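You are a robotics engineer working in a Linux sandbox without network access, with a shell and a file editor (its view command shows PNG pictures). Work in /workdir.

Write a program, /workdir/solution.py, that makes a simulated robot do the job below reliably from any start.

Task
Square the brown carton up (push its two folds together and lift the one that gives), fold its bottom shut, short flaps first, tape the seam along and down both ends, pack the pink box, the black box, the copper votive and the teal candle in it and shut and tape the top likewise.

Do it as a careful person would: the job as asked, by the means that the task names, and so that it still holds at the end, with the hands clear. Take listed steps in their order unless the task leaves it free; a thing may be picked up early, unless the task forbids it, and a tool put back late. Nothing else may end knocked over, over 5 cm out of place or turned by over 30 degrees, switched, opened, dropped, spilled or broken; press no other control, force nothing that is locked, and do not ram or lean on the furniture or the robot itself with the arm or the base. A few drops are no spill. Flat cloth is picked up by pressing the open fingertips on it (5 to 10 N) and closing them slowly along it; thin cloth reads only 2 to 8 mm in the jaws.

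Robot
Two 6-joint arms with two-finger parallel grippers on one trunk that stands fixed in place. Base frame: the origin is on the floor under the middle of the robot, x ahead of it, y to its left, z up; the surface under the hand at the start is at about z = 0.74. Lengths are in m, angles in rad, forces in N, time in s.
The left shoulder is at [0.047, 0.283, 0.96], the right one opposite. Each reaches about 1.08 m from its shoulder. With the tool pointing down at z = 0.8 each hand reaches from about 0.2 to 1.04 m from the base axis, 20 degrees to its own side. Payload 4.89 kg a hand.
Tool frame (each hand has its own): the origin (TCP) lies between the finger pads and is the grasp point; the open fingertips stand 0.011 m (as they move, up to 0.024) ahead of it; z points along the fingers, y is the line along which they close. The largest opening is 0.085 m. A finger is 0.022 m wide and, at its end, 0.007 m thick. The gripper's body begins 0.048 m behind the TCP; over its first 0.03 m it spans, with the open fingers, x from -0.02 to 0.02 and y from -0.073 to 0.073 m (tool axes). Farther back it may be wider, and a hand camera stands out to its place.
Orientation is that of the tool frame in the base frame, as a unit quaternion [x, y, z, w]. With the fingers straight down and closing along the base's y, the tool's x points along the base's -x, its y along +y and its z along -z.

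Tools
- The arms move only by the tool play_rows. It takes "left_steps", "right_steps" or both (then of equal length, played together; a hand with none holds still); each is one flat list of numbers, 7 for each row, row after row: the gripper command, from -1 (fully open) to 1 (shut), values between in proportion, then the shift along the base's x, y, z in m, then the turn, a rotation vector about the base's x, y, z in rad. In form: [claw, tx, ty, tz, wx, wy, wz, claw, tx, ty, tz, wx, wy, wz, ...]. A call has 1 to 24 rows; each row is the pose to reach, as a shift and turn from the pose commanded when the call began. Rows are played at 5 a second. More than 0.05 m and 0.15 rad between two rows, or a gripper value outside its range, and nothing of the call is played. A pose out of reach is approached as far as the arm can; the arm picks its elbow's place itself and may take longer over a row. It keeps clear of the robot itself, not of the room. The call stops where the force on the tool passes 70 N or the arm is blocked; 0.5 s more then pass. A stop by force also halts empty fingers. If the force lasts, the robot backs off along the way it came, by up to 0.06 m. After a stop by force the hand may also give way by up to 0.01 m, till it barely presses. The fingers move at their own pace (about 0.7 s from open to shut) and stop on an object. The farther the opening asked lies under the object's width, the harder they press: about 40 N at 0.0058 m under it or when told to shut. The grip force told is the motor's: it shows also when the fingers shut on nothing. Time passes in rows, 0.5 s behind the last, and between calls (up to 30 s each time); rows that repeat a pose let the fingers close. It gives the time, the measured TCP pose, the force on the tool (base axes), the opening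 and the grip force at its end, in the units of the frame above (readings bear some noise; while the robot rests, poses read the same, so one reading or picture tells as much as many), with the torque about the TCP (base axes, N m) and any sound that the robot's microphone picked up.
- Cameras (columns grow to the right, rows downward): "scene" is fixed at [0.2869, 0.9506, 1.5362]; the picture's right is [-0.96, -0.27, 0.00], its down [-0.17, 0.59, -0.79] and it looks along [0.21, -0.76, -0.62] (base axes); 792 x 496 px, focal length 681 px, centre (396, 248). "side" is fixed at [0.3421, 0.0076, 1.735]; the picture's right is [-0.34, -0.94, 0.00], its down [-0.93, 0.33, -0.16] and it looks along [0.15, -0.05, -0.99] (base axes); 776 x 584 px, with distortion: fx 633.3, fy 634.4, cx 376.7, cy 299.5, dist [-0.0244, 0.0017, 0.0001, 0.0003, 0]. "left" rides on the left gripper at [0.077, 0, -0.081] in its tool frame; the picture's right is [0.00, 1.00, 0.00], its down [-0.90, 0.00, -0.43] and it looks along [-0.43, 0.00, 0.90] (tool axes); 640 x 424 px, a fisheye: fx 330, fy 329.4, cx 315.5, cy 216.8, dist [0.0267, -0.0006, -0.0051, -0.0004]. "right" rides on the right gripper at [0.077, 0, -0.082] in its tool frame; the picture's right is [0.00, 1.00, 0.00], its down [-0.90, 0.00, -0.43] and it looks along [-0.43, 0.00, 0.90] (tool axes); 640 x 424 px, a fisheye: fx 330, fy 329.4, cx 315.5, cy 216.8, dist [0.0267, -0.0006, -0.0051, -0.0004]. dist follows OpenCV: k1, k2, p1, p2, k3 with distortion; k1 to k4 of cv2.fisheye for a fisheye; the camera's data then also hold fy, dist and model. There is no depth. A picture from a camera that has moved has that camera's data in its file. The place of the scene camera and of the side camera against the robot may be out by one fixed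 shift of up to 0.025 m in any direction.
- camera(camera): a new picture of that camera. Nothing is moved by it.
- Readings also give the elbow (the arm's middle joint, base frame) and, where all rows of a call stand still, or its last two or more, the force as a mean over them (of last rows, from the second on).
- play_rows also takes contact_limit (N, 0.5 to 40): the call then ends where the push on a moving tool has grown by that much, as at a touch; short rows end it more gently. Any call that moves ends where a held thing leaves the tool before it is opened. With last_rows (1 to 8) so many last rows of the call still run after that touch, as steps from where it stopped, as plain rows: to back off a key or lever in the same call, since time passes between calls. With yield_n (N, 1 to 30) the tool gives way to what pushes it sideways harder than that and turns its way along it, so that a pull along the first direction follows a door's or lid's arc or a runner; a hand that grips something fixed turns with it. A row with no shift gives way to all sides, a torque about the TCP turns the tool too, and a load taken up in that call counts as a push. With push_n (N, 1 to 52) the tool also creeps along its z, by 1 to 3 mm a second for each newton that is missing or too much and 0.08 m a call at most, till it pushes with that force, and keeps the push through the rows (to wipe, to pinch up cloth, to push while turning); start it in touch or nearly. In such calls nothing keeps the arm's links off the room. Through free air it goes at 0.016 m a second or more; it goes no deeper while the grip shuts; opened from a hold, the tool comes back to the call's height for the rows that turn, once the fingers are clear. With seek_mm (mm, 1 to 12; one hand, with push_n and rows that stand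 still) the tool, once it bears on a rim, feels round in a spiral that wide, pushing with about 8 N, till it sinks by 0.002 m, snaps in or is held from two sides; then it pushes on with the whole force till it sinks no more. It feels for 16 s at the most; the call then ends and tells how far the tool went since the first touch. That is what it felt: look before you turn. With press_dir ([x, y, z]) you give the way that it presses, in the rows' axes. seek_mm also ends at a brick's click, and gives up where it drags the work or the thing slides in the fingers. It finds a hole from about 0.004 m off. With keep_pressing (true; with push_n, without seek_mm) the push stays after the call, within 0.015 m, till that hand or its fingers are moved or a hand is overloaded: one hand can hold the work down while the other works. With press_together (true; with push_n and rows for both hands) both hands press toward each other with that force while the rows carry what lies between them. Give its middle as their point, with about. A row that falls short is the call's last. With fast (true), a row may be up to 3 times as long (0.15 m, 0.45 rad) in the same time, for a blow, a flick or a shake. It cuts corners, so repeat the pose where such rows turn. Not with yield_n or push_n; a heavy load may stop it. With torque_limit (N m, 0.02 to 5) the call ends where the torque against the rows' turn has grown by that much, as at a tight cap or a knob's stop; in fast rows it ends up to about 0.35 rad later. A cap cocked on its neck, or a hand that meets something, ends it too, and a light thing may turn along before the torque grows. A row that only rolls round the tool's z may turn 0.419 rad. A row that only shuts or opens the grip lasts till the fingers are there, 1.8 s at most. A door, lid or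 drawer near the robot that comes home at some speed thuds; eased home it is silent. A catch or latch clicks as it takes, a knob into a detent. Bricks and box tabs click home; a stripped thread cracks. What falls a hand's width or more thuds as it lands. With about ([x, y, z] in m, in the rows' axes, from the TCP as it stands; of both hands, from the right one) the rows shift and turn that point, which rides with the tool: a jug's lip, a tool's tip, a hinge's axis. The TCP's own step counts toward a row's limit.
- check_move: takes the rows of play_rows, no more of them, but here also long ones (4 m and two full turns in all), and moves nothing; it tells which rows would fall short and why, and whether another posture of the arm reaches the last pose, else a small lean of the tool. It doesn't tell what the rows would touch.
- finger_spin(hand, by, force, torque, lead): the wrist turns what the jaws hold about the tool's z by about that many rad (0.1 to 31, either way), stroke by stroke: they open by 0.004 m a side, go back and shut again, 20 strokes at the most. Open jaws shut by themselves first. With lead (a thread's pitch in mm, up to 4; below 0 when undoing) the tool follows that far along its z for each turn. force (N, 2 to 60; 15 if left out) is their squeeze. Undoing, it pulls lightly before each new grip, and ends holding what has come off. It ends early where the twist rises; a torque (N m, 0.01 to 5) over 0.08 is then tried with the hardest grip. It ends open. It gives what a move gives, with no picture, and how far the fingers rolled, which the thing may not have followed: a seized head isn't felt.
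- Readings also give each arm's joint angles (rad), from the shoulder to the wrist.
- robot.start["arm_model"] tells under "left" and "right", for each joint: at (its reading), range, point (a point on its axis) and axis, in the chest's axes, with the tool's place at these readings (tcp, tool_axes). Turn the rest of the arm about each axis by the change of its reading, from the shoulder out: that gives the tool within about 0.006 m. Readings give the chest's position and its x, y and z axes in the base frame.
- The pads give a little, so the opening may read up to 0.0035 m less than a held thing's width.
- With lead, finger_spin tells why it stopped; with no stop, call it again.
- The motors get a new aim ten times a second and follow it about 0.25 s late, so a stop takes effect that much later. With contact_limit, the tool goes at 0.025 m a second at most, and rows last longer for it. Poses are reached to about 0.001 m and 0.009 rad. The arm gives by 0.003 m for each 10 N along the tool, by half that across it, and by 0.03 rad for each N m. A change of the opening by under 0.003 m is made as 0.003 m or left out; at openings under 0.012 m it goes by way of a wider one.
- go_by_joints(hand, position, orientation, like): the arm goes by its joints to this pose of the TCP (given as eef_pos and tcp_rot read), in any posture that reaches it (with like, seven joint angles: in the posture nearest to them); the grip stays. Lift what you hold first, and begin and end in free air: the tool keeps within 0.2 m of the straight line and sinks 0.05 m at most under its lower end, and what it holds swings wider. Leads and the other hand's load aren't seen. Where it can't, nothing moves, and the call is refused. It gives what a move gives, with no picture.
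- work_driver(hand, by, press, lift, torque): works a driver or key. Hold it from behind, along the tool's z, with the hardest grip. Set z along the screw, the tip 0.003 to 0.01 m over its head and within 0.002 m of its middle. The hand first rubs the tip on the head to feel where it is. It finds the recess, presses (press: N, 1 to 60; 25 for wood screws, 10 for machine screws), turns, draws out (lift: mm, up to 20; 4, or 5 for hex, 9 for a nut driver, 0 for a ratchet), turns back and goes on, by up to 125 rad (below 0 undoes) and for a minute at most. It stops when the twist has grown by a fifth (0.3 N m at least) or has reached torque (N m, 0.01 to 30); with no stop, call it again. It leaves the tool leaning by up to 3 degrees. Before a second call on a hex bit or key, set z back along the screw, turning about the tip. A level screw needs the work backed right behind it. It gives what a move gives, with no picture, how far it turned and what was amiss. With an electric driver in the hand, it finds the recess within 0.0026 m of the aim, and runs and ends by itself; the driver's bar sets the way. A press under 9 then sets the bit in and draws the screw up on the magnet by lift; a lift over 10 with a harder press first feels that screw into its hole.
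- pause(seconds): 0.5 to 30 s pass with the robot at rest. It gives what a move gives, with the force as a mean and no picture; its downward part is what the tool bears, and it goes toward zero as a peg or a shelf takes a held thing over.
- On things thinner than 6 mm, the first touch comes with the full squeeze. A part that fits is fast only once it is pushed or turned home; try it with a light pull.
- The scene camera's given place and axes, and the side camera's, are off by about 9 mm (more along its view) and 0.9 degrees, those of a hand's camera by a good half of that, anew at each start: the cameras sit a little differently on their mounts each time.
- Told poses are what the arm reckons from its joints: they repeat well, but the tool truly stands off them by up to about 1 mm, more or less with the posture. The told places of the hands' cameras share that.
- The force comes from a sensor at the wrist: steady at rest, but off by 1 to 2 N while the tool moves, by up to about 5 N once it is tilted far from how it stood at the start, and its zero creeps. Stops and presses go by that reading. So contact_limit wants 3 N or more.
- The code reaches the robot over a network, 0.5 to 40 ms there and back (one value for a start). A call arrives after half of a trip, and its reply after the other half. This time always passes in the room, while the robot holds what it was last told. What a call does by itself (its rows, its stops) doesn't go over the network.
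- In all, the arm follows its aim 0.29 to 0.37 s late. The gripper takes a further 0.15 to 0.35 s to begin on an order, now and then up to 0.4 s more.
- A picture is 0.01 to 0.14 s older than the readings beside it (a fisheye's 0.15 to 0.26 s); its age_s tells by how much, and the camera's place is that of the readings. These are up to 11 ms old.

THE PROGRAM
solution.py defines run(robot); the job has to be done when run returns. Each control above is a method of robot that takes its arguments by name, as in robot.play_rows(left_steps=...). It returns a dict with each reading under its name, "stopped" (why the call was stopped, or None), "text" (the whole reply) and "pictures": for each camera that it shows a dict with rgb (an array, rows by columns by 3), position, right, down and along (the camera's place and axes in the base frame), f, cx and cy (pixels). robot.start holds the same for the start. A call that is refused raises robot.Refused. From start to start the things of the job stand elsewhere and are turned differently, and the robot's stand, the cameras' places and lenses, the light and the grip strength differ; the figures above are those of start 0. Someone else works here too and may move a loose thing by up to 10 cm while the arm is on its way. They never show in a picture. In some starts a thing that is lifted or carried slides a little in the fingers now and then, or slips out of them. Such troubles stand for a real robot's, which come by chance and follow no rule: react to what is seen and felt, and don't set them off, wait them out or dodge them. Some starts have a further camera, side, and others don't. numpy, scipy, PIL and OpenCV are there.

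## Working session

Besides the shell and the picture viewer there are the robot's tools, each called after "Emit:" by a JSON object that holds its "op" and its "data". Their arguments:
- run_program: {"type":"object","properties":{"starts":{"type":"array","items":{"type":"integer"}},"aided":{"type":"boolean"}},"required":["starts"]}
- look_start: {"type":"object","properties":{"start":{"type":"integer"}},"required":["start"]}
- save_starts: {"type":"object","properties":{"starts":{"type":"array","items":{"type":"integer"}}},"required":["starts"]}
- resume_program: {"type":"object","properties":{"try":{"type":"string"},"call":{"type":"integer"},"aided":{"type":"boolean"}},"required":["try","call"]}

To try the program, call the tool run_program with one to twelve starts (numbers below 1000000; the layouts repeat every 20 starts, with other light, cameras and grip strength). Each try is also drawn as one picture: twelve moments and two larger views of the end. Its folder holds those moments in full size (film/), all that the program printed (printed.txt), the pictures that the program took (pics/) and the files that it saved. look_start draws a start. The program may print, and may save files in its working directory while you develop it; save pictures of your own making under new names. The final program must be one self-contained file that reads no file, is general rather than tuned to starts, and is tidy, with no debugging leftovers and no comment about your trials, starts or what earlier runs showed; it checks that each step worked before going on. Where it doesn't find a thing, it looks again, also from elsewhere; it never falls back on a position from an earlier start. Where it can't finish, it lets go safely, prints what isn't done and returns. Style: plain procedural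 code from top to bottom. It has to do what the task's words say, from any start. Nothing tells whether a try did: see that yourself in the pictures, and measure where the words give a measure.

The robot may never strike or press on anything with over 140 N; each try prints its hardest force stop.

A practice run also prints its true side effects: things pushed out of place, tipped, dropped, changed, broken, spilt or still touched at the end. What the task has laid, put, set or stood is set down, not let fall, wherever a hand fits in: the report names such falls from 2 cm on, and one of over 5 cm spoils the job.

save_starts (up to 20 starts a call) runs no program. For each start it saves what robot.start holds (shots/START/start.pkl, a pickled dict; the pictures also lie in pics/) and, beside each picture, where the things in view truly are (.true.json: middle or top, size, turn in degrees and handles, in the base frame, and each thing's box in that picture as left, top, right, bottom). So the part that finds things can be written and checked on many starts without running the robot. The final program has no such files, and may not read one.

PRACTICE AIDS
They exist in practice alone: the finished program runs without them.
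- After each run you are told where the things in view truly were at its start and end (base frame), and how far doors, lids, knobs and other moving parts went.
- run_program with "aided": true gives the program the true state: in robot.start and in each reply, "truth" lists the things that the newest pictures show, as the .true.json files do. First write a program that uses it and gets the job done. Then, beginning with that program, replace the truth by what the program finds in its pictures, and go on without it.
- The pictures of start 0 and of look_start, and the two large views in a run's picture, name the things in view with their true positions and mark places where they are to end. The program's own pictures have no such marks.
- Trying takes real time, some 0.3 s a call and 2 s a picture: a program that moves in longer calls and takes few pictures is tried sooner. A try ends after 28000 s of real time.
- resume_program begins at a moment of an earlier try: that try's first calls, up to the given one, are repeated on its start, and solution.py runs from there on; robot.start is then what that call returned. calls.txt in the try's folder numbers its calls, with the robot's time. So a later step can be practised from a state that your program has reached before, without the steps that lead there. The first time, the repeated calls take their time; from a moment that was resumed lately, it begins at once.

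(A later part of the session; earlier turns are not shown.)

```bash
cd /workdir && sed -n 420,800p solution.py
```

```text
    radius = np.hypot(local[..., 0], local[..., 1]) + 1e-9
    scale = fisheye(view, np.minimum(np.arctan2(radius, local[..., 2]), 1.5)) / radius
    return local[..., :2] * scale[..., None] * view['focal'] + view['centre']


def rays(view, pixels):
    """The directions of these pixels in the camera's own frame."""
    offset = (pixels - view['centre']) / view['focal']
    radius = norm(offset, axis=-1, keepdims=True) + 1e-9
    angle = np.interp(radius, fisheye(view, np.linspace(0, 1.5, 400)), np.linspace(0, 1.5, 400))
    return np.concatenate([offset / radius * np.sin(angle), np.cos(angle)], -1)


def sample(image, pixels):
    """The image's values at these pixels; nan outside it."""
    rows = pixels.reshape(-1, pixels.shape[-2], 2).astype(np.float32)
    values = [cv2.remap(image, rows[i:i + 30000], None, cv2.INTER_LINEAR, borderValue=[np.nan] * 4)
              for i in range(0, len(rows), 30000)]
    return np.concatenate(values).reshape(pixels.shape[:-1] + image.shape[2:])


def make_view(hand, picture):
    """A picture with its colours balanced on the grey table, and nan where the robot is in the way."""
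    view = {'hand': hand, 'told': camera_pose(picture), 'dist': picture['dist'], 'raw': picture['rgb'],
            'focal': vec(picture['f'], picture['fy']), 'centre': vec(picture['cx'], picture['cy'])}
    hidden = (cv2.blur(picture['rgb'].max(2), (5, 5)) < 3).astype(np.uint8)
    for other in HANDS:
        for ball in arm_balls(other, solve_joints(other, W['at'][other]), opening(other)):
            local = apply(inv(view['told']), ball[:3])
            if local[2] > max(ball[3], 0.2 * norm(local)):
                size = 1.15 * np.arcsin(ball[3] / norm(local)) * picture['f'] + 14
                cv2.circle(hidden, project(view, ball[:3]).astype(int), int(size), 1, -1)
    colours = cv2.GaussianBlur(picture['rgb'].astype(np.float32), (0, 0), 0.6) + 1
    colours[hidden > 0] = np.nan
    seen = colours[::3, ::3].reshape(-1, 3)
    seen = seen[(seen[:, 1] > 70) & (seen.max(1) < 235)]
    tints = np.log(seen / seen[:, 1:2])
    tint = np.zeros(3)
    for width in (0.2, 0.12, 0.08, 0.05):
        near = norm(tints - tint, axis=1) < width
        tint = np.median(tints[near], 0) if near.sum() > 200 else tint
    level = np.median(seen[near, 1]) if near.sum() > 200 else 140
    view['colours'] = (colours / np.exp(tint) / level).astype(np.float32)
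    return view


def look(hand):
    reply = W['robot'].camera(camera=hand)
    note(reply)
    return make_view(hand, reply['pictures'][hand])


def calibrate(views):
    """Find how each camera truly sits on its hand, from spots that several pictures show."""
    sift = cv2.SIFT_create(1500, contrastThreshold=0.02, enable_precise_upscale=True)
    spots = []
    for view in views:
        points, codes = sift.detectAndCompute(cv2.cvtColor(view['raw'], cv2.COLOR_RGB2GRAY),
                                              np.isfinite(view['colours'][..., 0]).astype(np.uint8))
        spots.append((rays(view, vec([point.pt for point in points])), codes))
    pairs = []
    for i, j in itertools.combinations(range(len(views)), 2):
        found = [(a.queryIdx, a.trainIdx) for a, b in cv2.BFMatcher().knnMatch(spots[i][1], spots[j][1], k=2)
                 if a.distance < 0.75 * b.distance]
        if found:
            first, second = np.transpose(found)
            pairs.append((i, j, spots[i][0][first], spots[j][0][second]))

    def askew(values):
        return {hand: pose(v[:3], Rotation.from_rotvec(v[3:]).as_matrix()) for hand, v in zip(HANDS, values.reshape(2, 6))}

    def misses(values):
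        mounts = askew(values)
        frames = [view['told'] @ mounts[view['hand']] for view in views]
        out = []
        for i, j, a, b in pairs:
            a, b, line = a @ frames[i][:3, :3].T, b @ frames[j][:3, :3].T, unit(frames[j][:3, 3] - frames[i][:3, 3])
            across = np.cross(a, line)
            out.append(np.sum(across * b, 1) / np.hypot(norm(across, axis=1), norm(np.cross(b, line), axis=1)))
        return np.concatenate(out) * 330

    values = np.zeros(12)
    for scale in (4, 1.5, 0.5):
        good = np.abs(misses(values)) < 4 * scale
        values = least_squares(lambda v: np.r_[misses(v)[good], v * np.tile(np.repeat([60, 30], 3), 2)], values,
                               loss='cauchy', f_scale=scale, x_scale=0.01).x
    W['askew'] = askew(values)
    return good.sum()


# ---------------------------------------------------------------- finding things by their outlines

def ramp(value, low, high):
    return np.clip((value - low) / (high - low), 0, 1)


def printed(light):
    """How much fine bright print there is about each pixel."""
    light = np.nan_to_num(light)
    return cv2.blur(cv2.morphologyEx(light, cv2.MORPH_TOPHAT, np.ones((5, 5))), (11, 11))


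# How much a pixel looks like each kind of thing, from its log red/green, log blue/green and log brightness.
TONES = {
    'card': lambda r, b, l: ramp((r - b) * (1 + 2 * ramp(l, 0.3, 0.6)), 0.08, 0.38) * ramp(-b - 0.5 * r, -0.06, 0.03),
    'red': lambda r, b, l: ramp(r + 0.6 * b, 0.1, 0.55) * ramp(b, 0.3, 0.1),
    'pink': lambda r, b, l: ramp(r + b, 0.03, 0.13) * ramp(b, -0.03, 0.02) * ramp(l, -0.6, -0.3),
    'teal': lambda r, b, l: ramp(-r, 0.08, 0.38) * ramp(b, 0.2, 0.1),
    'black': lambda r, b, l: np.maximum(ramp(-l, 0.15, 0.65), ramp(printed(l), 0.03, 0.1)) * ramp(np.abs(r + b / 2), 0.15, 0.07),
    'copper': lambda r, b, l: ramp(r, 0.05, 0.25) * ramp(r + b, -0.04, 0.06) * ramp(b, 0.03, -0.02) * ramp(r, 0.8, 0.65),
    'grey': lambda r, b, l: ramp(np.hypot(r, b), 0.2, 0.08) * ramp(l, -0.7, -0.35),
    'paper': lambda r, b, l: ramp(l, 0.0, 0.25) * ramp(np.abs(r - b), 0.33, 0.22),
    'any': lambda r, b, l: np.dstack([2.5 * r, 2.5 * b, l]),
}


def tone(view, kind):
    if kind not in view:
        red, green, blue = np.moveaxis(np.log(view['colours']), -1, 0)
        view[kind] = TONES[kind](red - green, blue - green, green).astype(np.float32)
    return view[kind]


def contrast(inner, outer, kind):
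    return np.tanh(2 * norm(inner - outer, axis=-1)) if kind == 'any' else inner - outer


def rectangle(x0, x1, y0, y1, z):
    return vec((x0, y0, z), (x1, y0, z), (x1, y1, z), (x0, y1, z))


def disc(x, y, radius, z):
    angles = np.arange(0, 360, 15)
    return np.c_[x + radius * cos(angles), y + radius * sin(angles), np.full(24, z)]


def prism(top, depth):
    """The faces of a solid that reaches this far down from its top face."""
    return [top] + [vec(a, b, b - depth * Z, a - depth * Z) for a, b in zip(top, np.roll(top, -1, 0))]


def outline(faces):
    """Points along the faces' edges, as weights on the faces' corners; and for each its edge's way and outward way."""
    corners = np.concatenate(faces)
    spacing = np.ptp(corners, axis=0).max() / 24
    weights, ways, outs, first = [], [], [], 0
    for face in faces:
        for i, (a, b) in enumerate(zip(face, np.roll(face, -1, 0))):
            count, way, radial = int(norm(b - a) / spacing) + 1, unit(b - a), a - face.mean(0)
            row = np.zeros((count, len(corners)))
            row[:, first + (i + 1) % len(face)] = (np.arange(count) + 0.5) / count
            row[:, first + i] = 1 - row.sum(1)
            weights.append(row)
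            ways += [way] * count
            outs += [unit(radial - way * (radial @ way))] * count
        first += len(face)
    return np.concatenate(weights), vec(ways), vec(outs)


def silhouette(view, faces):
    filled = np.zeros(view['raw'].shape[:2], np.uint8)
    for face in faces:
        border = np.linspace(face, np.roll(face, -1, 0), 6, axis=1).reshape(-1, 3)
        cv2.fillPoly(filled, [np.round(project(view, border) * 16).astype(np.int32)], 1, shift=4)
    return filled


def cover(views, faces):
    """The views without what these faces fill."""
    return [dict({key: value for key, value in view.items() if key not in TONES},
                 colours=np.where(silhouette(view, faces)[..., None], np.float32('nan'), view['colours'])) for view in views]


def rim(view, faces, points, ways, outs):
    """The points' pixels and outward normals, and which of them lie on the solid's silhouette."""
    pixels = project(view, points)
    normals = unit(project(view, points + 0.001 * ways) - pixels)[:, ::-1] * [1, -1]
    normals *= np.sign(np.sum(normals * (project(view, points + 0.001 * outs) - pixels), 1))[:, None]
    beyond = sample(silhouette(view, faces).astype(np.float32), pixels[:, None] + normals[:, None] * [[2.5], [4.5]])
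    return pixels, normals, beyond.max(1) < 0.5


def grid(x, y, half_x, half_y, step):
    """Points on the table's plane round x, y."""
    xs, ys = (middle + step * np.arange(-round(half / step), round(half / step) + 1)
              for middle, half in ((x, half_x), (y, half_y)))
    return np.stack(np.meshgrid(xs, ys, [TABLE]), -1).reshape(-1, 3)


def search(faces, kind, views, places, yaws, inset, near=None):
    """The x, y and yaw at which the shape is most plainly of its kind inside and not outside, and its score.

    A solid is judged by the silhouette that it shows at the pose near; flat faces need no such pose."""
    weights, ways, outs = outline(faces)
    points = weights @ np.concatenate(faces)
    places = places[:, None]
    picks = [np.arange(len(points)) for _ in views]
    if near is not None:
        placed = [apply(near, face) for face in faces]
        picks = [np.flatnonzero(rim(view, placed, apply(near, points), ways @ near[:3, :3].T, outs @ near[:3, :3].T)[2])
                 for view in views]

    def score(origins, axes, most):
        total, count, seen = np.zeros((3, len(origins)))
        for view, pick in zip(views, picks):
            pick = pick[np.linspace(0, len(pick) - 1, min(most, len(pick))).astype(int)]
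            if len(pick):
                inner, outer = (sample(tone(view, kind), project(view, origins + (points + s * inset * outs)[pick] @ axes))
                                for s in (-1, 1))
                steps = contrast(inner, outer, kind)
                total += np.nansum(steps, 1)
                count += np.isfinite(steps).sum(1) + 0.1 * len(pick)
                seen = np.maximum(seen, np.isfinite(steps).mean(1))
        return total / np.maximum(count, 1), 0.2 + 0.8 * seen

    turns = np.stack([turn(Z, yaw)[:3, :3].T for yaw in yaws])
    rough = np.stack([np.multiply(*score(places, axes, 12)) for axes in turns])
    which_yaw, which_place = np.unravel_index(np.argsort(-rough, axis=None)[:400], rough.shape)
    fine, weight = score(places[which_place], turns[which_yaw], 100)
    best = np.argmax(fine * weight)
    return vec(*places[which_place[best], 0, :2], yaws[which_yaw[best]]), fine[best]


def fit(shape, kind, views, start, trust=(), reaches=(10, 6, 3, 3), frame=flat_pose):
    """Move a shape (x, y, yaw, then the shape's own values, each known to about trust) onto its edges in the views.

    Returns the values, and the share of its visible outline that then lies on an edge."""
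    def faces_at(values):
        return [apply(frame(*values[:3]), face) for face in shape(*values[3:])]

    values = vec(start)
    scale = vec(0.05, 0.05, 30, *trust)
    for reach in reaches:
        faces = faces_at(values)
        weights, ways, outs = outline(faces)
        offsets = np.arange(-reach - 1.5, reach + 1.6, 0.5)
        middles, edges, visible = offsets[3:-3], [], 0
        for view in views:
            pixels, normals, outside = rim(view, faces, weights @ np.concatenate(faces), ways, outs)
            across = pixels[:, None] + offsets[:, None] * normals[:, None]
            profile = sample(tone(view, kind), across)
            drop = contrast(profile[:, :-6], profile[:, 6:], kind)
            if kind == 'any':
                outside |= weights[:, :len(faces[0])].any(1)
            elif kind == 'card' and reach < 7:
                colours = sample(tone(view, 'any'), across)
                drop = np.maximum(drop, profile[:, :-6] * contrast(colours[:, :-6], colours[:, 6:], 'any'))
            outside &= np.isfinite(drop).all(1)
            drop = np.nan_to_num(drop).clip(0)
            peak = middles[(drop * (1 - 0.4 * np.abs(middles) / reach)).argmax(1)]
            drop = drop ** 2 * (np.abs(middles - peak[:, None]) < 2.1)
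            found = pixels + normals * (drop @ middles / (drop.sum(1) + 1e-9))[:, None]
            good = outside & (drop.max(1) > 0.06)
            edges.append((view, weights[good], found[good], normals[good]))
            visible += outside.sum()

        def misses(trial):
            corners = np.concatenate(faces_at(trial))
            return np.concatenate([np.sum((project(view, w @ corners) - found) * normals, 1) for view, w, found, normals in edges]
                                  + [(trial - start) / scale])

        values = least_squares(misses, values, x_scale=scale, loss='cauchy', f_scale=reach / 4, max_nfev=12).x
    return values, (np.abs(misses(values)[:-len(values)]) < 1.8).sum() / (visible + 5)


# ---------------------------------------------------------------- the things

# Half the carton's length and width between its walls' middles, the flaps' length, and the height of the
# long flaps' hinges when it stands on its open top flaps and when it stands on its shut bottom.
LONG, SHORT, FLAP, BOTTOM_UP, UPRIGHT = 0.107, 0.082, 0.081, 0.182, 0.105
LYING = pose((0.1315, 0, 0.0837), np.c_[Y, -Z, -X])

# name: (tone, length (0 if round), width, height)
GOODS = {'pink box': ('pink', 0.09, 0.048, 0.046), 'black box': ('black', 0.08, 0.045, 0.034),
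         'copper votive': ('copper', 0, 0.05, 0.062), 'teal candle': ('teal', 0, 0.048, 0.066)}


def flat_shape():
    return (prism(rectangle(-0.1315, 0.1315, -0.182, 0.022, 0.012), 0.009)
            + prism(rectangle(-0.1315, 0.1315, 0, 0.182, 0.0035), 0.0035)
            + [rectangle(-0.128, 0.128, 0.02, 0.182, 0.009), rectangle(-0.05, 0.05, -0.186, 0.186, 0.008)])


def carton_shape(hinge, shear, *bends):
    """The set-up carton with its upper flaps (far, left, near, right) bent inward by so many degrees."""
    skew = np.eye(3)
    skew[1, 0] = np.tan(np.radians(shear))
    faces = []
    for out, bend in zip((X, Y, -X, -Y), bends):
        along = np.cross(Z, out)
        half, width, top = (LONG, SHORT, hinge - 0.0035) if out[0] else (SHORT, LONG, hinge)
        crease, way = out * (half + 0.001) + top * Z, FLAP * (Z * cos(bend) - out * sin(bend))
        faces.append(vec([crease + s * (width + 0.001) * along - z * Z
                          for s, z in ((-1, 0), (1, 0), (1, top), (-1, top))]) @ skew)
        faces.append(vec([crease + s * (width - 0.005) * along + k * way for s, k in ((-1, 0), (1, 0), (1, 1), (-1, 1))]) @ skew)
    return faces


def good_shape(name):
    _, length, width, height = GOODS[name]
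    if length:
        return prism(rectangle(-length / 2, length / 2, -width / 2, width / 2, height), height)
    return prism(disc(0, 0, width / 2, height), 0.01)


def gun_shape():
    return [disc(0.037, 0.0095, 0.0385, 0.054)] + prism(rectangle(-0.1535, -0.027, -0.029, -0.007, 0.041), 0.024)


def leaflet_shape():
    return [vec((-0.0965, -0.21, 0.002), (0.053, -0.21, 0.265), (0.053, 0.21, 0.265), (-0.0965, 0.21, 0.002))]


def table_shape():
    return [rectangle(0, 0.6, 0, 0.9, 0)]


def hull(T, points):
    """An obstacle, as the planes round these points of frame T."""
    return np.unique(ConvexHull(apply(T, points)).equations.round(6), axis=0)


def place_thing(name, T):
    """Note where a thing is, and the room that it takes."""
    if name in GOODS and not GOODS[name][1]:
        T = pose(T[:3, 3])
    W['things'][name] = T
    if name in GOODS:
        top = good_shape(name)[0] if GOODS[name][1] else disc(0, 0, GOODS[name][2] * 0.53, GOODS[name][3])[::3]
        W['blocks'][name] = hull(T, np.r_[top, top * (1, 1, 0)])
    elif name == 'gun':
        rim = (-0.155, -0.031), (-0.155, -0.005), (0.02, 0.066), (0.06, 0.066), (0.1, 0.03), (0.158, -0.04), (0.15, -0.067)
        W['blocks'][name] = hull(T, [(x, y, z) for x, y in rim for z in (0, 0.058)])
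    elif name == 'leaflet':
        W['blocks'][name] = hull(T, np.r_[rectangle(-0.1, 0.1, -0.212, 0.212, 0), rectangle(0.051, 0.06, -0.212, 0.212, 0.268)])
    elif name == 'table':
        W['blocks']['lamp beside it'] = block(T @ shift(0.455, -0.28, -0.7), (0.065, 0.365, 1.015))
        W['blocks']['wall behind it'] = block(T @ shift(0.735, 0.3, -0.7), (0.2, 2, 2))
        W['blocks']['its far end'] = hull(T, np.r_[rectangle(0, 0.6, 0.86, 1.7, 0), rectangle(0, 0.6, 1.15, 1.7, 0.35)])
    elif name == 'flat':
        W['blocks']['carton'] = block(T, (0.263, 0.372, 0.013))


# ---------------------------------------------------------------- the hands' paths, in the carton's own frame
# x runs along the seam, y to the left and z up from the table. A path is a list of (left, right) tool poses.

AWAY = tool((0.5, 0.55, 1.22), -Z, -X)
ROLLER, HUB = vec(0.1415, -0.0505, 0), vec(0.03, 0.005, 0.056)
GUN_LEAN, GUN_SAG = 25, 41
GUN_BALLS = vec([(0.1415, -0.0505, z, 0.016) for z in (-0.015, 0.015)] + [(0.1, -0.03, 0, 0.03), (0.038, 0.009, 0, 0.06)]
                + [(x, -0.018, 0, 0.017) for x in (-0.145, -0.12, -0.095)])
GUN_BALLS[:, 2] += 0.029
SPOTS = {'pink box': (0.036, 0.029, 0.028, 4), 'black box': (-0.036, -0.031, 0.025, 4),
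         'copper votive': (0.038, -0.048, 0.026, 10), 'teal candle': (-0.038, 0.046, 0.024, 10)}


def touching(point, normal, z, x, gap=0.0):
    """The pose in which the shut fingertips, or with a gap the one on the normal's side, touch a face at this point."""
    axes = tool(point, z, x)[:3, :3]
    thick = 0.0035 if gap else 0.007
    return tip(point + normal * (0.011 * abs(normal @ axes[:, 0]) + thick * abs(normal @ axes[:, 1])), z, x, gap)


def on_flap(out, hinge, bend, radius, face=1):
    """A point on the outer (or inner) face of the flap on that side, and the face's normal."""
    half, height = (LONG, hinge - 0.0035) if out[0] else (SHORT, hinge)
    normal = face * (out * cos(bend) + Z * sin(bend))
    return out * (half - radius * sin(bend)) + Z * (height + radius * cos(bend)) + 0.0018 * normal, normal


def slide_pair(height):
    """Both hands, shut, over the flat carton's walls."""
    return [tip((0, side * 0.1, height), lean(10, side * Y), -X) for side in (1, -1)]


def at_fold(side, y, z, tilt):
    return tool((0, y, z), lean(tilt, side * Y), Y) @ shift(side * 0.011, 0, -tip_ahead(0.05))


def squaring_pair(angle, squeeze):
    """Both hands at the flat carton's folds when its short walls stand at this angle, pushed together by so much."""
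```

```bash
cd /workdir && sed -n 800,1230p solution.py
```

```text
    """Both hands at the flat carton's folds when its short walls stand at this angle, pushed together by so much."""
    left = vec(0.185 - 0.16 * (1 - cos(min(angle, 90))), 0.0033)
    foot = left - (0.21, 0)
    right = foot + 0.16 * vec(-cos(angle), sin(angle))
    inward = squeeze * unit(left - right)
    sink, tilt = np.interp(angle, (30, 45), (0, 0.011)), np.interp(angle, (45, 100), (6, 30))
    right += sink * (vec(sin(6), -1) if angle < 84 else vec(cos(angle), -sin(angle)))
    return [at_fold(1, left[0] - inward[0], left[1] + 0.022 * (sin(tilt) - sin(6)), tilt), at_fold(-1, *(right + inward), 6)]


def pressing_path():
    """The right hand goes from the raised fold over the top wall, and down with it."""
    return [at_fold(-1, y, z, 6) for y, z in ((-0.135, 0.148), (-0.1, 0.146), (-0.06, 0.13), (-0.046, 0.112))]


def pinch_pair(slant, back=0.0, shear=0):
    """Both hands on the short bottom flaps of the sleeve, or so far short of them."""
    aside = -(0.015 + back * cos(slant)) * np.tan(np.radians(shear))
    return [tool((side * LONG + aside, 0, 0.2435), (0, cos(slant), -sin(slant)), Z) @ up(-back) for side in (1, -1)]


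def carry_frames(start, end, middle, height):
    """Frames that lift the carton, turn it about its middle with that at this height, and set it down."""
    first, last = start @ shift(middle), end @ shift(middle)
    high = [up(TABLE + height - T[2, 3]) @ T for T in (first, last)]
    return [T @ shift(-vec(middle)) for T in [first] + [blend(*high, k) for k in np.linspace(0, 1, 9)] + [last]]


def upend_frames(lying, standing):
    return carry_frames(lying @ LYING, standing, (0, 0, 0.1315), 0.185)


def short_flaps_path(hinge, splay):
    """Both hands, shut, fold the short flaps against each other."""
    path = [[shift(0, 0.03, 0) @ touching(*on_flap(side * X, hinge, bend, radius), lean(tilt, side * X), Y)
             for side, tilt in ((1, min(30 + 0.3 * bend, 42)), (-1, 30))]
            for bend, radius in ((0, 0.061), (12, 0.061), (25, 0.061), (40, 0.061), (58, 0.056), (76, 0.049), (90, 0.042))]
    outside = [shift(side * (0.012 + FLAP * sin(splay)), 0, 0) @ T for side, T in zip((1, -1), path[0])]
    return [[up(0.05) @ T for T in outside], outside] + path


def straddle_path(hinge):
    """The open right hand folds the near flap again and comes down on both short flaps."""
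    return [shift(0.046, -0.018, 0) @ touching(*on_flap(-X, hinge, bend, 0.061), lean(7, -Y), Y, WIDE)
            for bend in (15, 30, 45, 60, 75, 94)]


def left_flap_path(hinge, splay):
    path = [shift(-0.045, 0, 0) @ touching(*on_flap(Y, hinge, bend, radius), lean(45, Y), Y)
            for bend, radius in ((0, 0.065), (15, 0.065), (30, 0.065), (45, 0.063), (60, 0.058), (75, 0.052), (90, 0.046))]
    outside = shift(0, 0.012 + FLAP * sin(splay), -0.005) @ path[0]
    return [shift(0, 0.01, 0.045) @ outside, outside] + path


def right_flap_path(hinge, splay):
    """The half-open right hand folds the right flap and comes down on both long flaps."""
    path = [shift(0.06, 0.0335, 0) @ touching(*on_flap(-Y, hinge, bend, 0.0485), lean(20, X), -X, 0.06)
            for bend in range(0, 91, 15)]
    outside = shift(0, -0.012 - FLAP * sin(splay), 0) @ path[0]
    return [up(0.06) @ outside, outside] + path


def side_hold(hinge):
    return tip((-0.02, -0.062, hinge), lean(42, (-0.35, -1, 0)), vec(-1, 0.35, 0))


def gun_grip(slant):
    """The left hand on the gun's handle, in the frame of the gun as it lies."""
    return tool((-0.052, -0.018, 0.029), lean(slant, -X), -X)


def taping_pose(hinge, x, z, pitch, twist=0):
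    """The left hand when the gun's roller is at x and so far over the hinges, with the gun pitched head forward.

    The hand is pitched on by twist about its grip, which presses the roller on an end wall."""
    axes = np.c_[(sin(pitch), 0, -cos(pitch)), (-cos(pitch), 0, -sin(pitch)), Y]
    hand = pose(vec(x, 0, hinge + z) - axes @ (ROLLER + 0.029 * Z), axes) @ gun_grip(GUN_LEAN)
    return turn(Y, -twist, hand[:3, 3]) @ hand


def truing_pose(hinge, gap):
    """The left hand when the side of the gun's head is at this distance from the carton's left wall."""
    return shift(0, SHORT + 0.031 + gap, 0) @ taping_pose(hinge, 0.01, -0.03, -5)


def gun_approach(hinge):
    """The gun's way from the left wall over the carton's corner to the near end, on which it hangs straight down."""
    start, end = up(0.09) @ truing_pose(hinge, 0.025), taping_pose(hinge, -0.145, 0.035, 3)
    return [blend(start, end, share) for share in (0, 0.35, 0.7, 1)] + [taping_pose(hinge, -0.145, 0, 10)]


def gun_load(*slants):
    return np.concatenate([carried(inv(gun_grip(slant)), GUN_BALLS) for slant in slants])


def squeeze_pair(frame, point, gap, spread):
    """Both hands' fingertips at this distance from the long walls, either side of a point of the carton."""
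    middle = apply(frame, point)
    return [tip(middle + side * (SHORT + 0.0018 + gap) * Y, (0.707 * cos(spread), -side * sin(spread), -0.707 * cos(spread)),
                side * Y * (1 if spread < 40 else -1), 0.06) @ shift(0.011 if spread < 40 else -0.011, 0, 0) for side in (1, -1)]


# The taped carton's frame as it stands bottom up, lies on its end and stands upright, and where it is squeezed.
TUMBLES = [np.eye(4), shift(-0.093, 0, 0.1088) @ turn(Y, 90), shift(0, 0, 0.186) @ turn(Y, 180)]
SQUEEZED = [(0, 0, 0.13), (0, 0, 0.12)]


def tumble_path(k, start, end, spread, gap):
    """Both hands' poses through the k-th quarter turn, from carton frame start to end, and the carton's frames."""
    frames = carry_frames(start @ TUMBLES[k], end @ TUMBLES[k + 1], (0, 0, 0.093), 0.165)
    grips = [inv(TUMBLES[k]) @ T for T in squeeze_pair(TUMBLES[k], SQUEEZED[k], gap, spread)]
    return [[frame @ T for T in grips] for frame in frames], frames


def splay_path(hinge, out):
    """Both hands, shut, bend two opposite upper flaps outward."""
    aside = np.cross(Z, out) * (0.02 if out[0] else -0.03)
    path = [[shift(side * aside) @ touching(*on_flap(side * out, hinge, bend, 0.066, -1), lean(12, side * out), side * out)
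             for side in (1, -1)] for bend in (0, -12, -24, -36, -48)]
    inside = [shift(-side * 0.02 * out) @ T for side, T in zip((1, -1), path[0])]
    return [[up(0.045) @ T for T in inside], inside] + path


def good_grip(name):
    """The right hand on a good, in the good's frame; it leans toward its camera, which is on the good's +x side."""
    _, _, width, height = GOODS[name]
    return tip((0, 0, height - SPOTS[name][2]), lean(SPOTS[name][3], X), X, width)


def packed_pose(name):
    x, y = SPOTS[name][:2]
    return shift(x, y, 0.0075) @ turn(Z, -90 * np.sign(y))


def box_balls(x, y, z0, z1):
    """Small balls over the faces of a box."""
    cells = vec(list(itertools.product(range(5), range(4), range(5))))
    cells = cells[((cells == 0) | (cells == (4, 3, 4))).any(1)]
    return np.c_[cells / (4, 3, 4) * (2 * x, 2 * y, z1 - z0) + (-x, -y, z0), np.full(len(cells), 0.004)]


# ---------------------------------------------------------------- finding the things

# For each hand's camera: where it is, the spot of the table that it looks at, and the side of its picture's foot.
SURVEY = [(((0.38, 0.35, 1.3), (0.62, 0.35), 0), ((0.32, -0.18, 1.3), (0.55, -0.15), 0)),
          (((0.55, 0.24, 1.26), (0.6, -0.1), -75), ((0.5, -0.25, 1.36), (0.6, -0.42), -70)),
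          (((0.55, 0.42, 1.28), (0.65, 0.55), 70), ((0.55, -0.14, 1.26), (0.6, 0.18), 75)),
          (((0.56, 0.25, 1.23), (0.56, 0.2), 0), ((0.54, -0.14, 1.23), (0.54, -0.12), 0))]

# name: tone, shape, the faces to search by, step, yaws, inset, and the least score and share of outline that will do
SOUGHT = {
    'flat': ('card', flat_shape, [rectangle(-0.131, 0.131, -0.183, 0.183, 0.008)], 0.02, range(-88, 89, 8), 0.015, 0.45, 0.6),
    'table': ('grey', table_shape, table_shape(), 0.02, range(-60, 31, 5), 0.02, 0.15, 0.25),
    'leaflet': ('paper', leaflet_shape, leaflet_shape(), 0.02, range(-66, 37, 6), 0.012, 0.1, 0.5),
    'gun': ('red', gun_shape, gun_shape()[:2], 0.012, range(-180, 180, 10), 0.009, 0.35, 0.55),
}


def table_places(step, near=None):
    """Places to search: all over the table, or round a pose."""
    places = grid(0.6, 0.1, 0.6, 0.7, step) if near is None else grid(*near[:2, 3], 0.13, 0.13, step)
    if 'table' not in W['things']:
        return places
    local = apply(inv(W['things']['table']), places)
    return places[(local[:, :2] > 0).all(1) & (local[:, :2] < (0.62, 1.1)).all(1)]


def find(name, views, near=None):
    """The pose of a thing in these views, sought everywhere or round near; None if it is not to be seen."""
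    if name in GOODS:
        return find_good(name, views, near)
    kind, shape, faces, step, yaws, inset, least_score, least_share = SOUGHT[name]
    places = table_places(step, near)
    if name == 'table':
        places = grid(0.32, -0.25, 0.28, 0.26, step)
        views = cover(views, [apply(W['things']['flat'], rectangle(-0.15, 0.15, -0.2, 0.2, 0.005))])
    guess, score = search(faces, kind, views, places, yaws, inset)
    values, share = fit(shape, kind, views, guess)
    return flat_pose(*values) if score > least_score and share > least_share else None


def find_good(name, views, near, merit=0):
    """A good is sought by its colour, and then fitted by its edges; the two together must do better than merit."""
    kind, length, _, _ = GOODS[name]
    faces = good_shape(name)
    places = table_places(0.01, near)
    places = places[norm(places - W['base']['right'], axis=1) < 0.97]
    if 'leaflet' in W['things']:
        views = cover(views, [apply(W['things']['leaflet'], face) for face in leaflet_shape()])
    spots = np.c_[places + 0.005 * Z, np.full(len(places), 0.01)][:, None]
    places = places[ball_gap(spots, [W['blocks'][other] for other in ('carton', 'gun', 'leaflet') if other in W['blocks']]) > 0]
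    best = None
    for _ in range(3):
        guess, score = search(faces[:1], kind, views, places, range(0, 180, 15) if length else [0], 0.009)
        yaws = guess[2] + np.arange(-24, 25, 6) if length else [0]
        start, _ = search(faces[:1], 'any', views, grid(*guess[:2], 0.024, 0.024, 0.004), yaws, 0.003)
        values, share = fit(lambda: faces, 'any', views, start, reaches=(3, 3))
        if share > 0.65 and score > 0.12 and share + score > merit:
            best, merit = flat_pose(values[0], values[1], values[2] if length else 0), share + score
        if merit > 1.2 or score < 0.12:
            break
        places = places[norm(places[:, :2] - guess[:2], axis=1) > 0.03]
    return best


# state: the carton's own frame in its frame on the table, its upper hinges' height, its upper flaps' bend and how sure that is
STATES = {
    'lying': (LYING, BOTTOM_UP, 0, 3),
    'sleeve': (np.eye(4), BOTTOM_UP, 0, 8),
    'splayed sleeve': (np.eye(4), BOTTOM_UP, -22, 8),
    'bottom shut': (np.eye(4), BOTTOM_UP, 90, 0.5),
    'bottom sprung': (np.eye(4), BOTTOM_UP, 45, 2),
    'on end': (TUMBLES[1], BOTTOM_UP, 90, 0.5),
    'open': (np.eye(4), UPRIGHT, 0, 8),
    'splayed': (np.eye(4), UPRIGHT, -22, 8),
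    'top shut': (np.eye(4), UPRIGHT, 90, 0.5),
    'top sprung': (np.eye(4), UPRIGHT, 45, 2),
}


def carton_faces(state, shear, *bends):
    return [apply(STATES[state][0], face) for face in carton_shape(STATES[state][1], shear, *bends)]


def find_carton(views, state, shear):
    """The score and the share of the carton's outline that is seen if it is in this state, and its x, y, yaw, shear and bends."""
    near = W['things']['carton']
    usual, trust = [shear] + [STATES[state][2]] * 4, [5] + [STATES[state][3]] * 4
    guess, score = search(carton_faces(state, *usual), 'card', views, grid(*near[:2, 3], 0.144, 0.144, 0.012),
                          heading(near) + np.arange(-48, 49, 6), 0.01, near)
    values, share = fit(lambda *own: carton_faces(state, *own), 'card', views, (*guess, *usual), trust, (14, 10, 6, 3, 3))
    return score, share, values, state


def place_carton(state, T, *own):
    own = own or [0] + [STATES[state][2]] * 4
    W['things']['carton'], W['shear'], W['bends'] = T, own[0], vec(own[1:])
    W['blocks']['carton'] = hull(T, np.concatenate(carton_faces(state, *own)))


def vantage(hand, target, distance, swing=0, other=None):
    """A pose with room from which the hand's camera looks down at the target, from its own side if it can.

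    The other hand is at the poses other meanwhile, if they are given."""
    wanted = SIDE[hand] * (125 + swing)
    options = sorted(itertools.product(range(0, 360, 15), (50, 60, 70, 80), (1, 1.2)),
                     key=lambda o: abs(wrap(o[0] - wanted)) + 1.5 * abs(o[1] - 58) + 100 * o[2])
    poses = vec([viewpoint(hand, target + scale * distance * vec(cos(around) * cos(high), sin(around) * cos(high), sin(high)),
                           target, -vec(cos(around), sin(around), 0)) for around, high, scale in options])
    q = {hand: solve_joints(hand, poses)[:, None]}
    if other is not None:
        second = HANDS[hand == 'left']
        q[second] = solve_joints(second, np.reshape(other, (1, -1, 4, 4)))
    free = room(q, obstacles(), dict.fromkeys(HANDS, WIDE), W['load'], only=hand).min(1)
    if free.max() < 0:
        raise Stuck('no place to look from')
    return poses[np.argmax(free >= min(0.04, free.max()))]


def inspect(target, distance, swing, hands):
    """Two pictures of a spot: one from each hand, or from two places of one hand."""
    views = []
    for aside in (0, -55)[:3 - len(hands)]:
        poses = {hand: W['aim'][hand] for hand in HANDS if hand not in hands}
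        for hand in hands:
            poses[hand] = vantage(hand, target, distance, swing + aside, poses.get(HANDS[hand == 'left']))
        travel(**{hand: poses[hand] for hand in hands})
        views += [look(hand) for hand in hands]
    return views


def see_carton(*states, hands=HANDS):
    """Look at the carton, from elsewhere if need be; note where it is and return which of these states it is in.

    The first state is the one expected, which wins a near tie."""
    middle = apply(W['things']['carton'], 0.1 * Z)
    for distance, swing, least in ((0.42, 0, 0.6), (0.5, 35, 0.55), (0.55, -30, 0.48)):
        views = inspect(middle, distance, swing, hands)
        fits = [find_carton(views, state, shear) for state in states for shear in ((5, 22, 40) if state == 'lying' else (0,))]
        _, share, values, state = max(fits, key=lambda found: found[0] + found[1] + 0.08 * (found[3] == states[0]))
        if share > least:
            place_carton(state, flat_pose(*values[:3]), *values[3:])
            return state
    return None


def hands_for(name):
    return ['right'] if name in GOODS else ['left'] if name == 'gun' else HANDS


def find_again(name, *spots):
    """Look for a thing that may have moved: round these spots or its last place, then from farther off and everywhere."""
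    spots += (W['things'][name],)
    for distance, swing, close in ((0.34, 0, True), (0.4, 60, True), (0.45, 30, False), (0.55, -30, False)):
        for spot in spots:
            found = find(name, inspect(vec(*spot[:2, 3], TABLE), distance, swing, hands_for(name)), spot if close else None)
            if found is not None:
                return place_thing(name, found)
    raise Stuck('the %s is not to be found' % ('carton' if name == 'flat' else name))


def same_place(a, b, slack=1):
    return norm(a[:3, 3] - b[:3, 3]) < 0.01 * slack and abs(wrap(heading(a) - heading(b), 180)) < 8 * slack


def still_there(name):
    """Take a last look at a thing, and at the goods round it, from where the hands hover; in doubt look from elsewhere.

    Notes where they are, and returns whether none of them has moved. Round the opened carton only the goods are looked at."""
    last, hovering = dict(W['things']), {hand: W['aim'][hand] for hand in hands_for(name)}
    views = [look(hand) for hand in hovering]
    doubted = []
    if name != 'carton':
        found = find(name, views, last[name])
        if found is not None and same_place(found, last[name]):
            place_thing(name, found)
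        else:
            doubted.append(name)
    for other in GOODS:
        if other != name and other in W['blocks'] and 'right' in hovering:
            found = find_good(other, views, last[other], 1.4)
            if found is not None and not same_place(found, last[other], 2):
                doubted.append(other)
    for other in doubted:
        find_again(other)
    unmoved = all(same_place(W['things'][other], last[other]) for other in doubted)
    if doubted and unmoved:
        travel(**hovering)
    return unmoved


def see_handle():
    """How far the gun has slid forward in the fingers, and the pixels of the hand's camera that its red handle fills."""
    view = look('left')
    red, green, blue = np.moveaxis(cv2.blur(view['raw'].astype(np.float32), (5, 5)) + 3, -1, 0)
    handle = (red > 1.6 * green) & (red * blue > 1.5 * green ** 2) & (np.abs(np.arange(red.shape[1]) - view['centre'][0]) < 220)

    def match(at):
        gun = W['at']['left'] @ inv(gun_grip(at[1])) @ shift(at[0], 0, 0)
        return ((2 * handle - 1) * silhouette(view, [apply(gun, face) for face in gun_shape()[1:]])).sum()

    return max(itertools.product(np.arange(0, 0.08, 0.004), range(13, GUN_SAG + 1, 4)), key=match)[0], handle


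def survey():
    """Look over the table with both hands' cameras, again from elsewhere if need be, and find everything."""
    must(move(*[up(max(0, 1.13 - W['aim'][hand][2, 3])) @ W['aim'][hand] for hand in HANDS]), 'raising the hands')
    W['blocks']['unknown'] = block(shift(0.9, 0, 0), (1.3, 2, 1.05))
    views = []
    for aside in (0, 0.06, -0.05):
        for pair in SURVEY:
            travel(*[viewpoint(hand, vec(eye) + aside * X, (*spot, TABLE), vec(cos(foot), sin(foot), 0))
                     for hand, (eye, spot, foot) in zip(HANDS, pair)])
            views += [look(hand) for hand in HANDS]
        calibrate(views)
        W['things'] = {}
        for name in (*SOUGHT, *GOODS):
            found = find(name, views)
            if found is None:
                break
            place_thing(name, found)
        else:
            del W['blocks']['unknown']
            return
    raise Stuck('not found: ' + name)


# ---------------------------------------------------------------- choosing where to work

def leg(left=None, right=None, gaps=(0, 0), load=None):
    """A stretch of work to be checked for room: each hand's poses and opening, and what the left hand carries.

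    A left hand with no poses waits at AWAY."""
    poses = {hand: np.reshape(T, (-1, 4, 4)) for hand, T in zip(HANDS, (left, right)) if T is not None}
    return poses, dict(zip(HANDS, gaps)), {'left': load}


def least_room(frames, legs, blocks, least=None):
    """For each frame, the least room that the arms have on these legs; frames with none are not followed up."""
    least = np.full(len(frames), 0.04) if least is None else least.copy()
    for poses, gaps, loads in legs:
        alive = np.flatnonzero(least > 0)
        for part in np.array_split(alive, len(alive) // 400 + 1) if len(alive) else ():
            q = {hand: solve_joints(hand, frames[part, None] @ T) for hand, T in poses.items()}
            free = room({'left': solve_joints('left', AWAY), **q}, blocks, gaps, loads).min(1)
            for angles in q.values():
                free[(np.abs(np.diff(angles, axis=1)) > 2.6).any((1, 2))] = -1
            least[part] = np.minimum(least[part], free)
    return least


def low_balls(legs, bulk):
    """Those balls, of the hands on these legs and of the carton's bulk, that come low enough to meet a good."""
    balls = np.concatenate([bulk] + [carried(T, hand_balls(gaps[hand])).reshape(-1, 4) for poses, gaps, _ in legs
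                                     for hand, T in poses.items()])
    return balls[balls[:, 2] - balls[:, 3] < 0.085]


def goods_near(balls, margin):
    """For each good, whether it stands within this margin of balls[..., n, 4]."""
    return np.stack([ball_gap(balls, [W['blocks'][name]]) < margin for name in GOODS], -1)


def table_room(frames, x, y):
    """How far a rectangle of these half sizes stays inside the table's front and right edges."""
    corners = carried(inv(W['things']['table']) @ frames, np.c_[rectangle(-x, x, -y, y, 0), np.zeros(4)])
    return corners[..., :2].min((-1, -2))


def closing_legs(hinge, splay):
    short, straddle = short_flaps_path(hinge, splay), straddle_path(hinge)
    left, right = left_flap_path(hinge, splay), right_flap_path(hinge, splay)
    return [leg(*zip(*short[:2], short[-1])), leg(short[-1][0], [straddle[0], straddle[-1]], (0, WIDE)),
            leg(left[:2] + left[-1:], straddle[-1], (0, WIDE)), leg(left[-1], right[:2] + right[-1:], (0, 0.06))]


def taping_legs(hinge):
    first = gun_approach(hinge)[2:] + [taping_pose(hinge, *at)
                                       for at in ((-0.135, -0.05, 15), (-0.122, -0.047, 15, 11), (-0.045, 0.012, -3))]
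    second = [taping_pose(hinge, *at) for at in ((-0.04, 0.012, -5), (0.135, 0.01, -50), (0.124, -0.052, -50),
                                                 (0.124, -0.052, -50, -11), (0.125, -0.052, -35), (0.155, -0.046, -35))]
    return [leg(second, side_hold(hinge), (0.022, 0), gun_load(GUN_LEAN)),
            leg(first, right_flap_path(hinge, 0)[-1], (0.022, 0.06), gun_load(GUN_LEAN)),
            leg([truing_pose(hinge, gap) for gap in (0.07, 0)], right_flap_path(hinge, 0)[-1], (0.022, 0.06), gun_load(GUN_LEAN))]


def tumble_legs(spread):
    base = up(TABLE)
    paths = [inv(base) @ tumble_path(k, base, base, spread, 0.012)[0][::5] for k in (1, 0)]
    return [leg(*zip(up(0.06) @ path[0], *path), gaps=(0.06, 0.06)) for path in paths]
```

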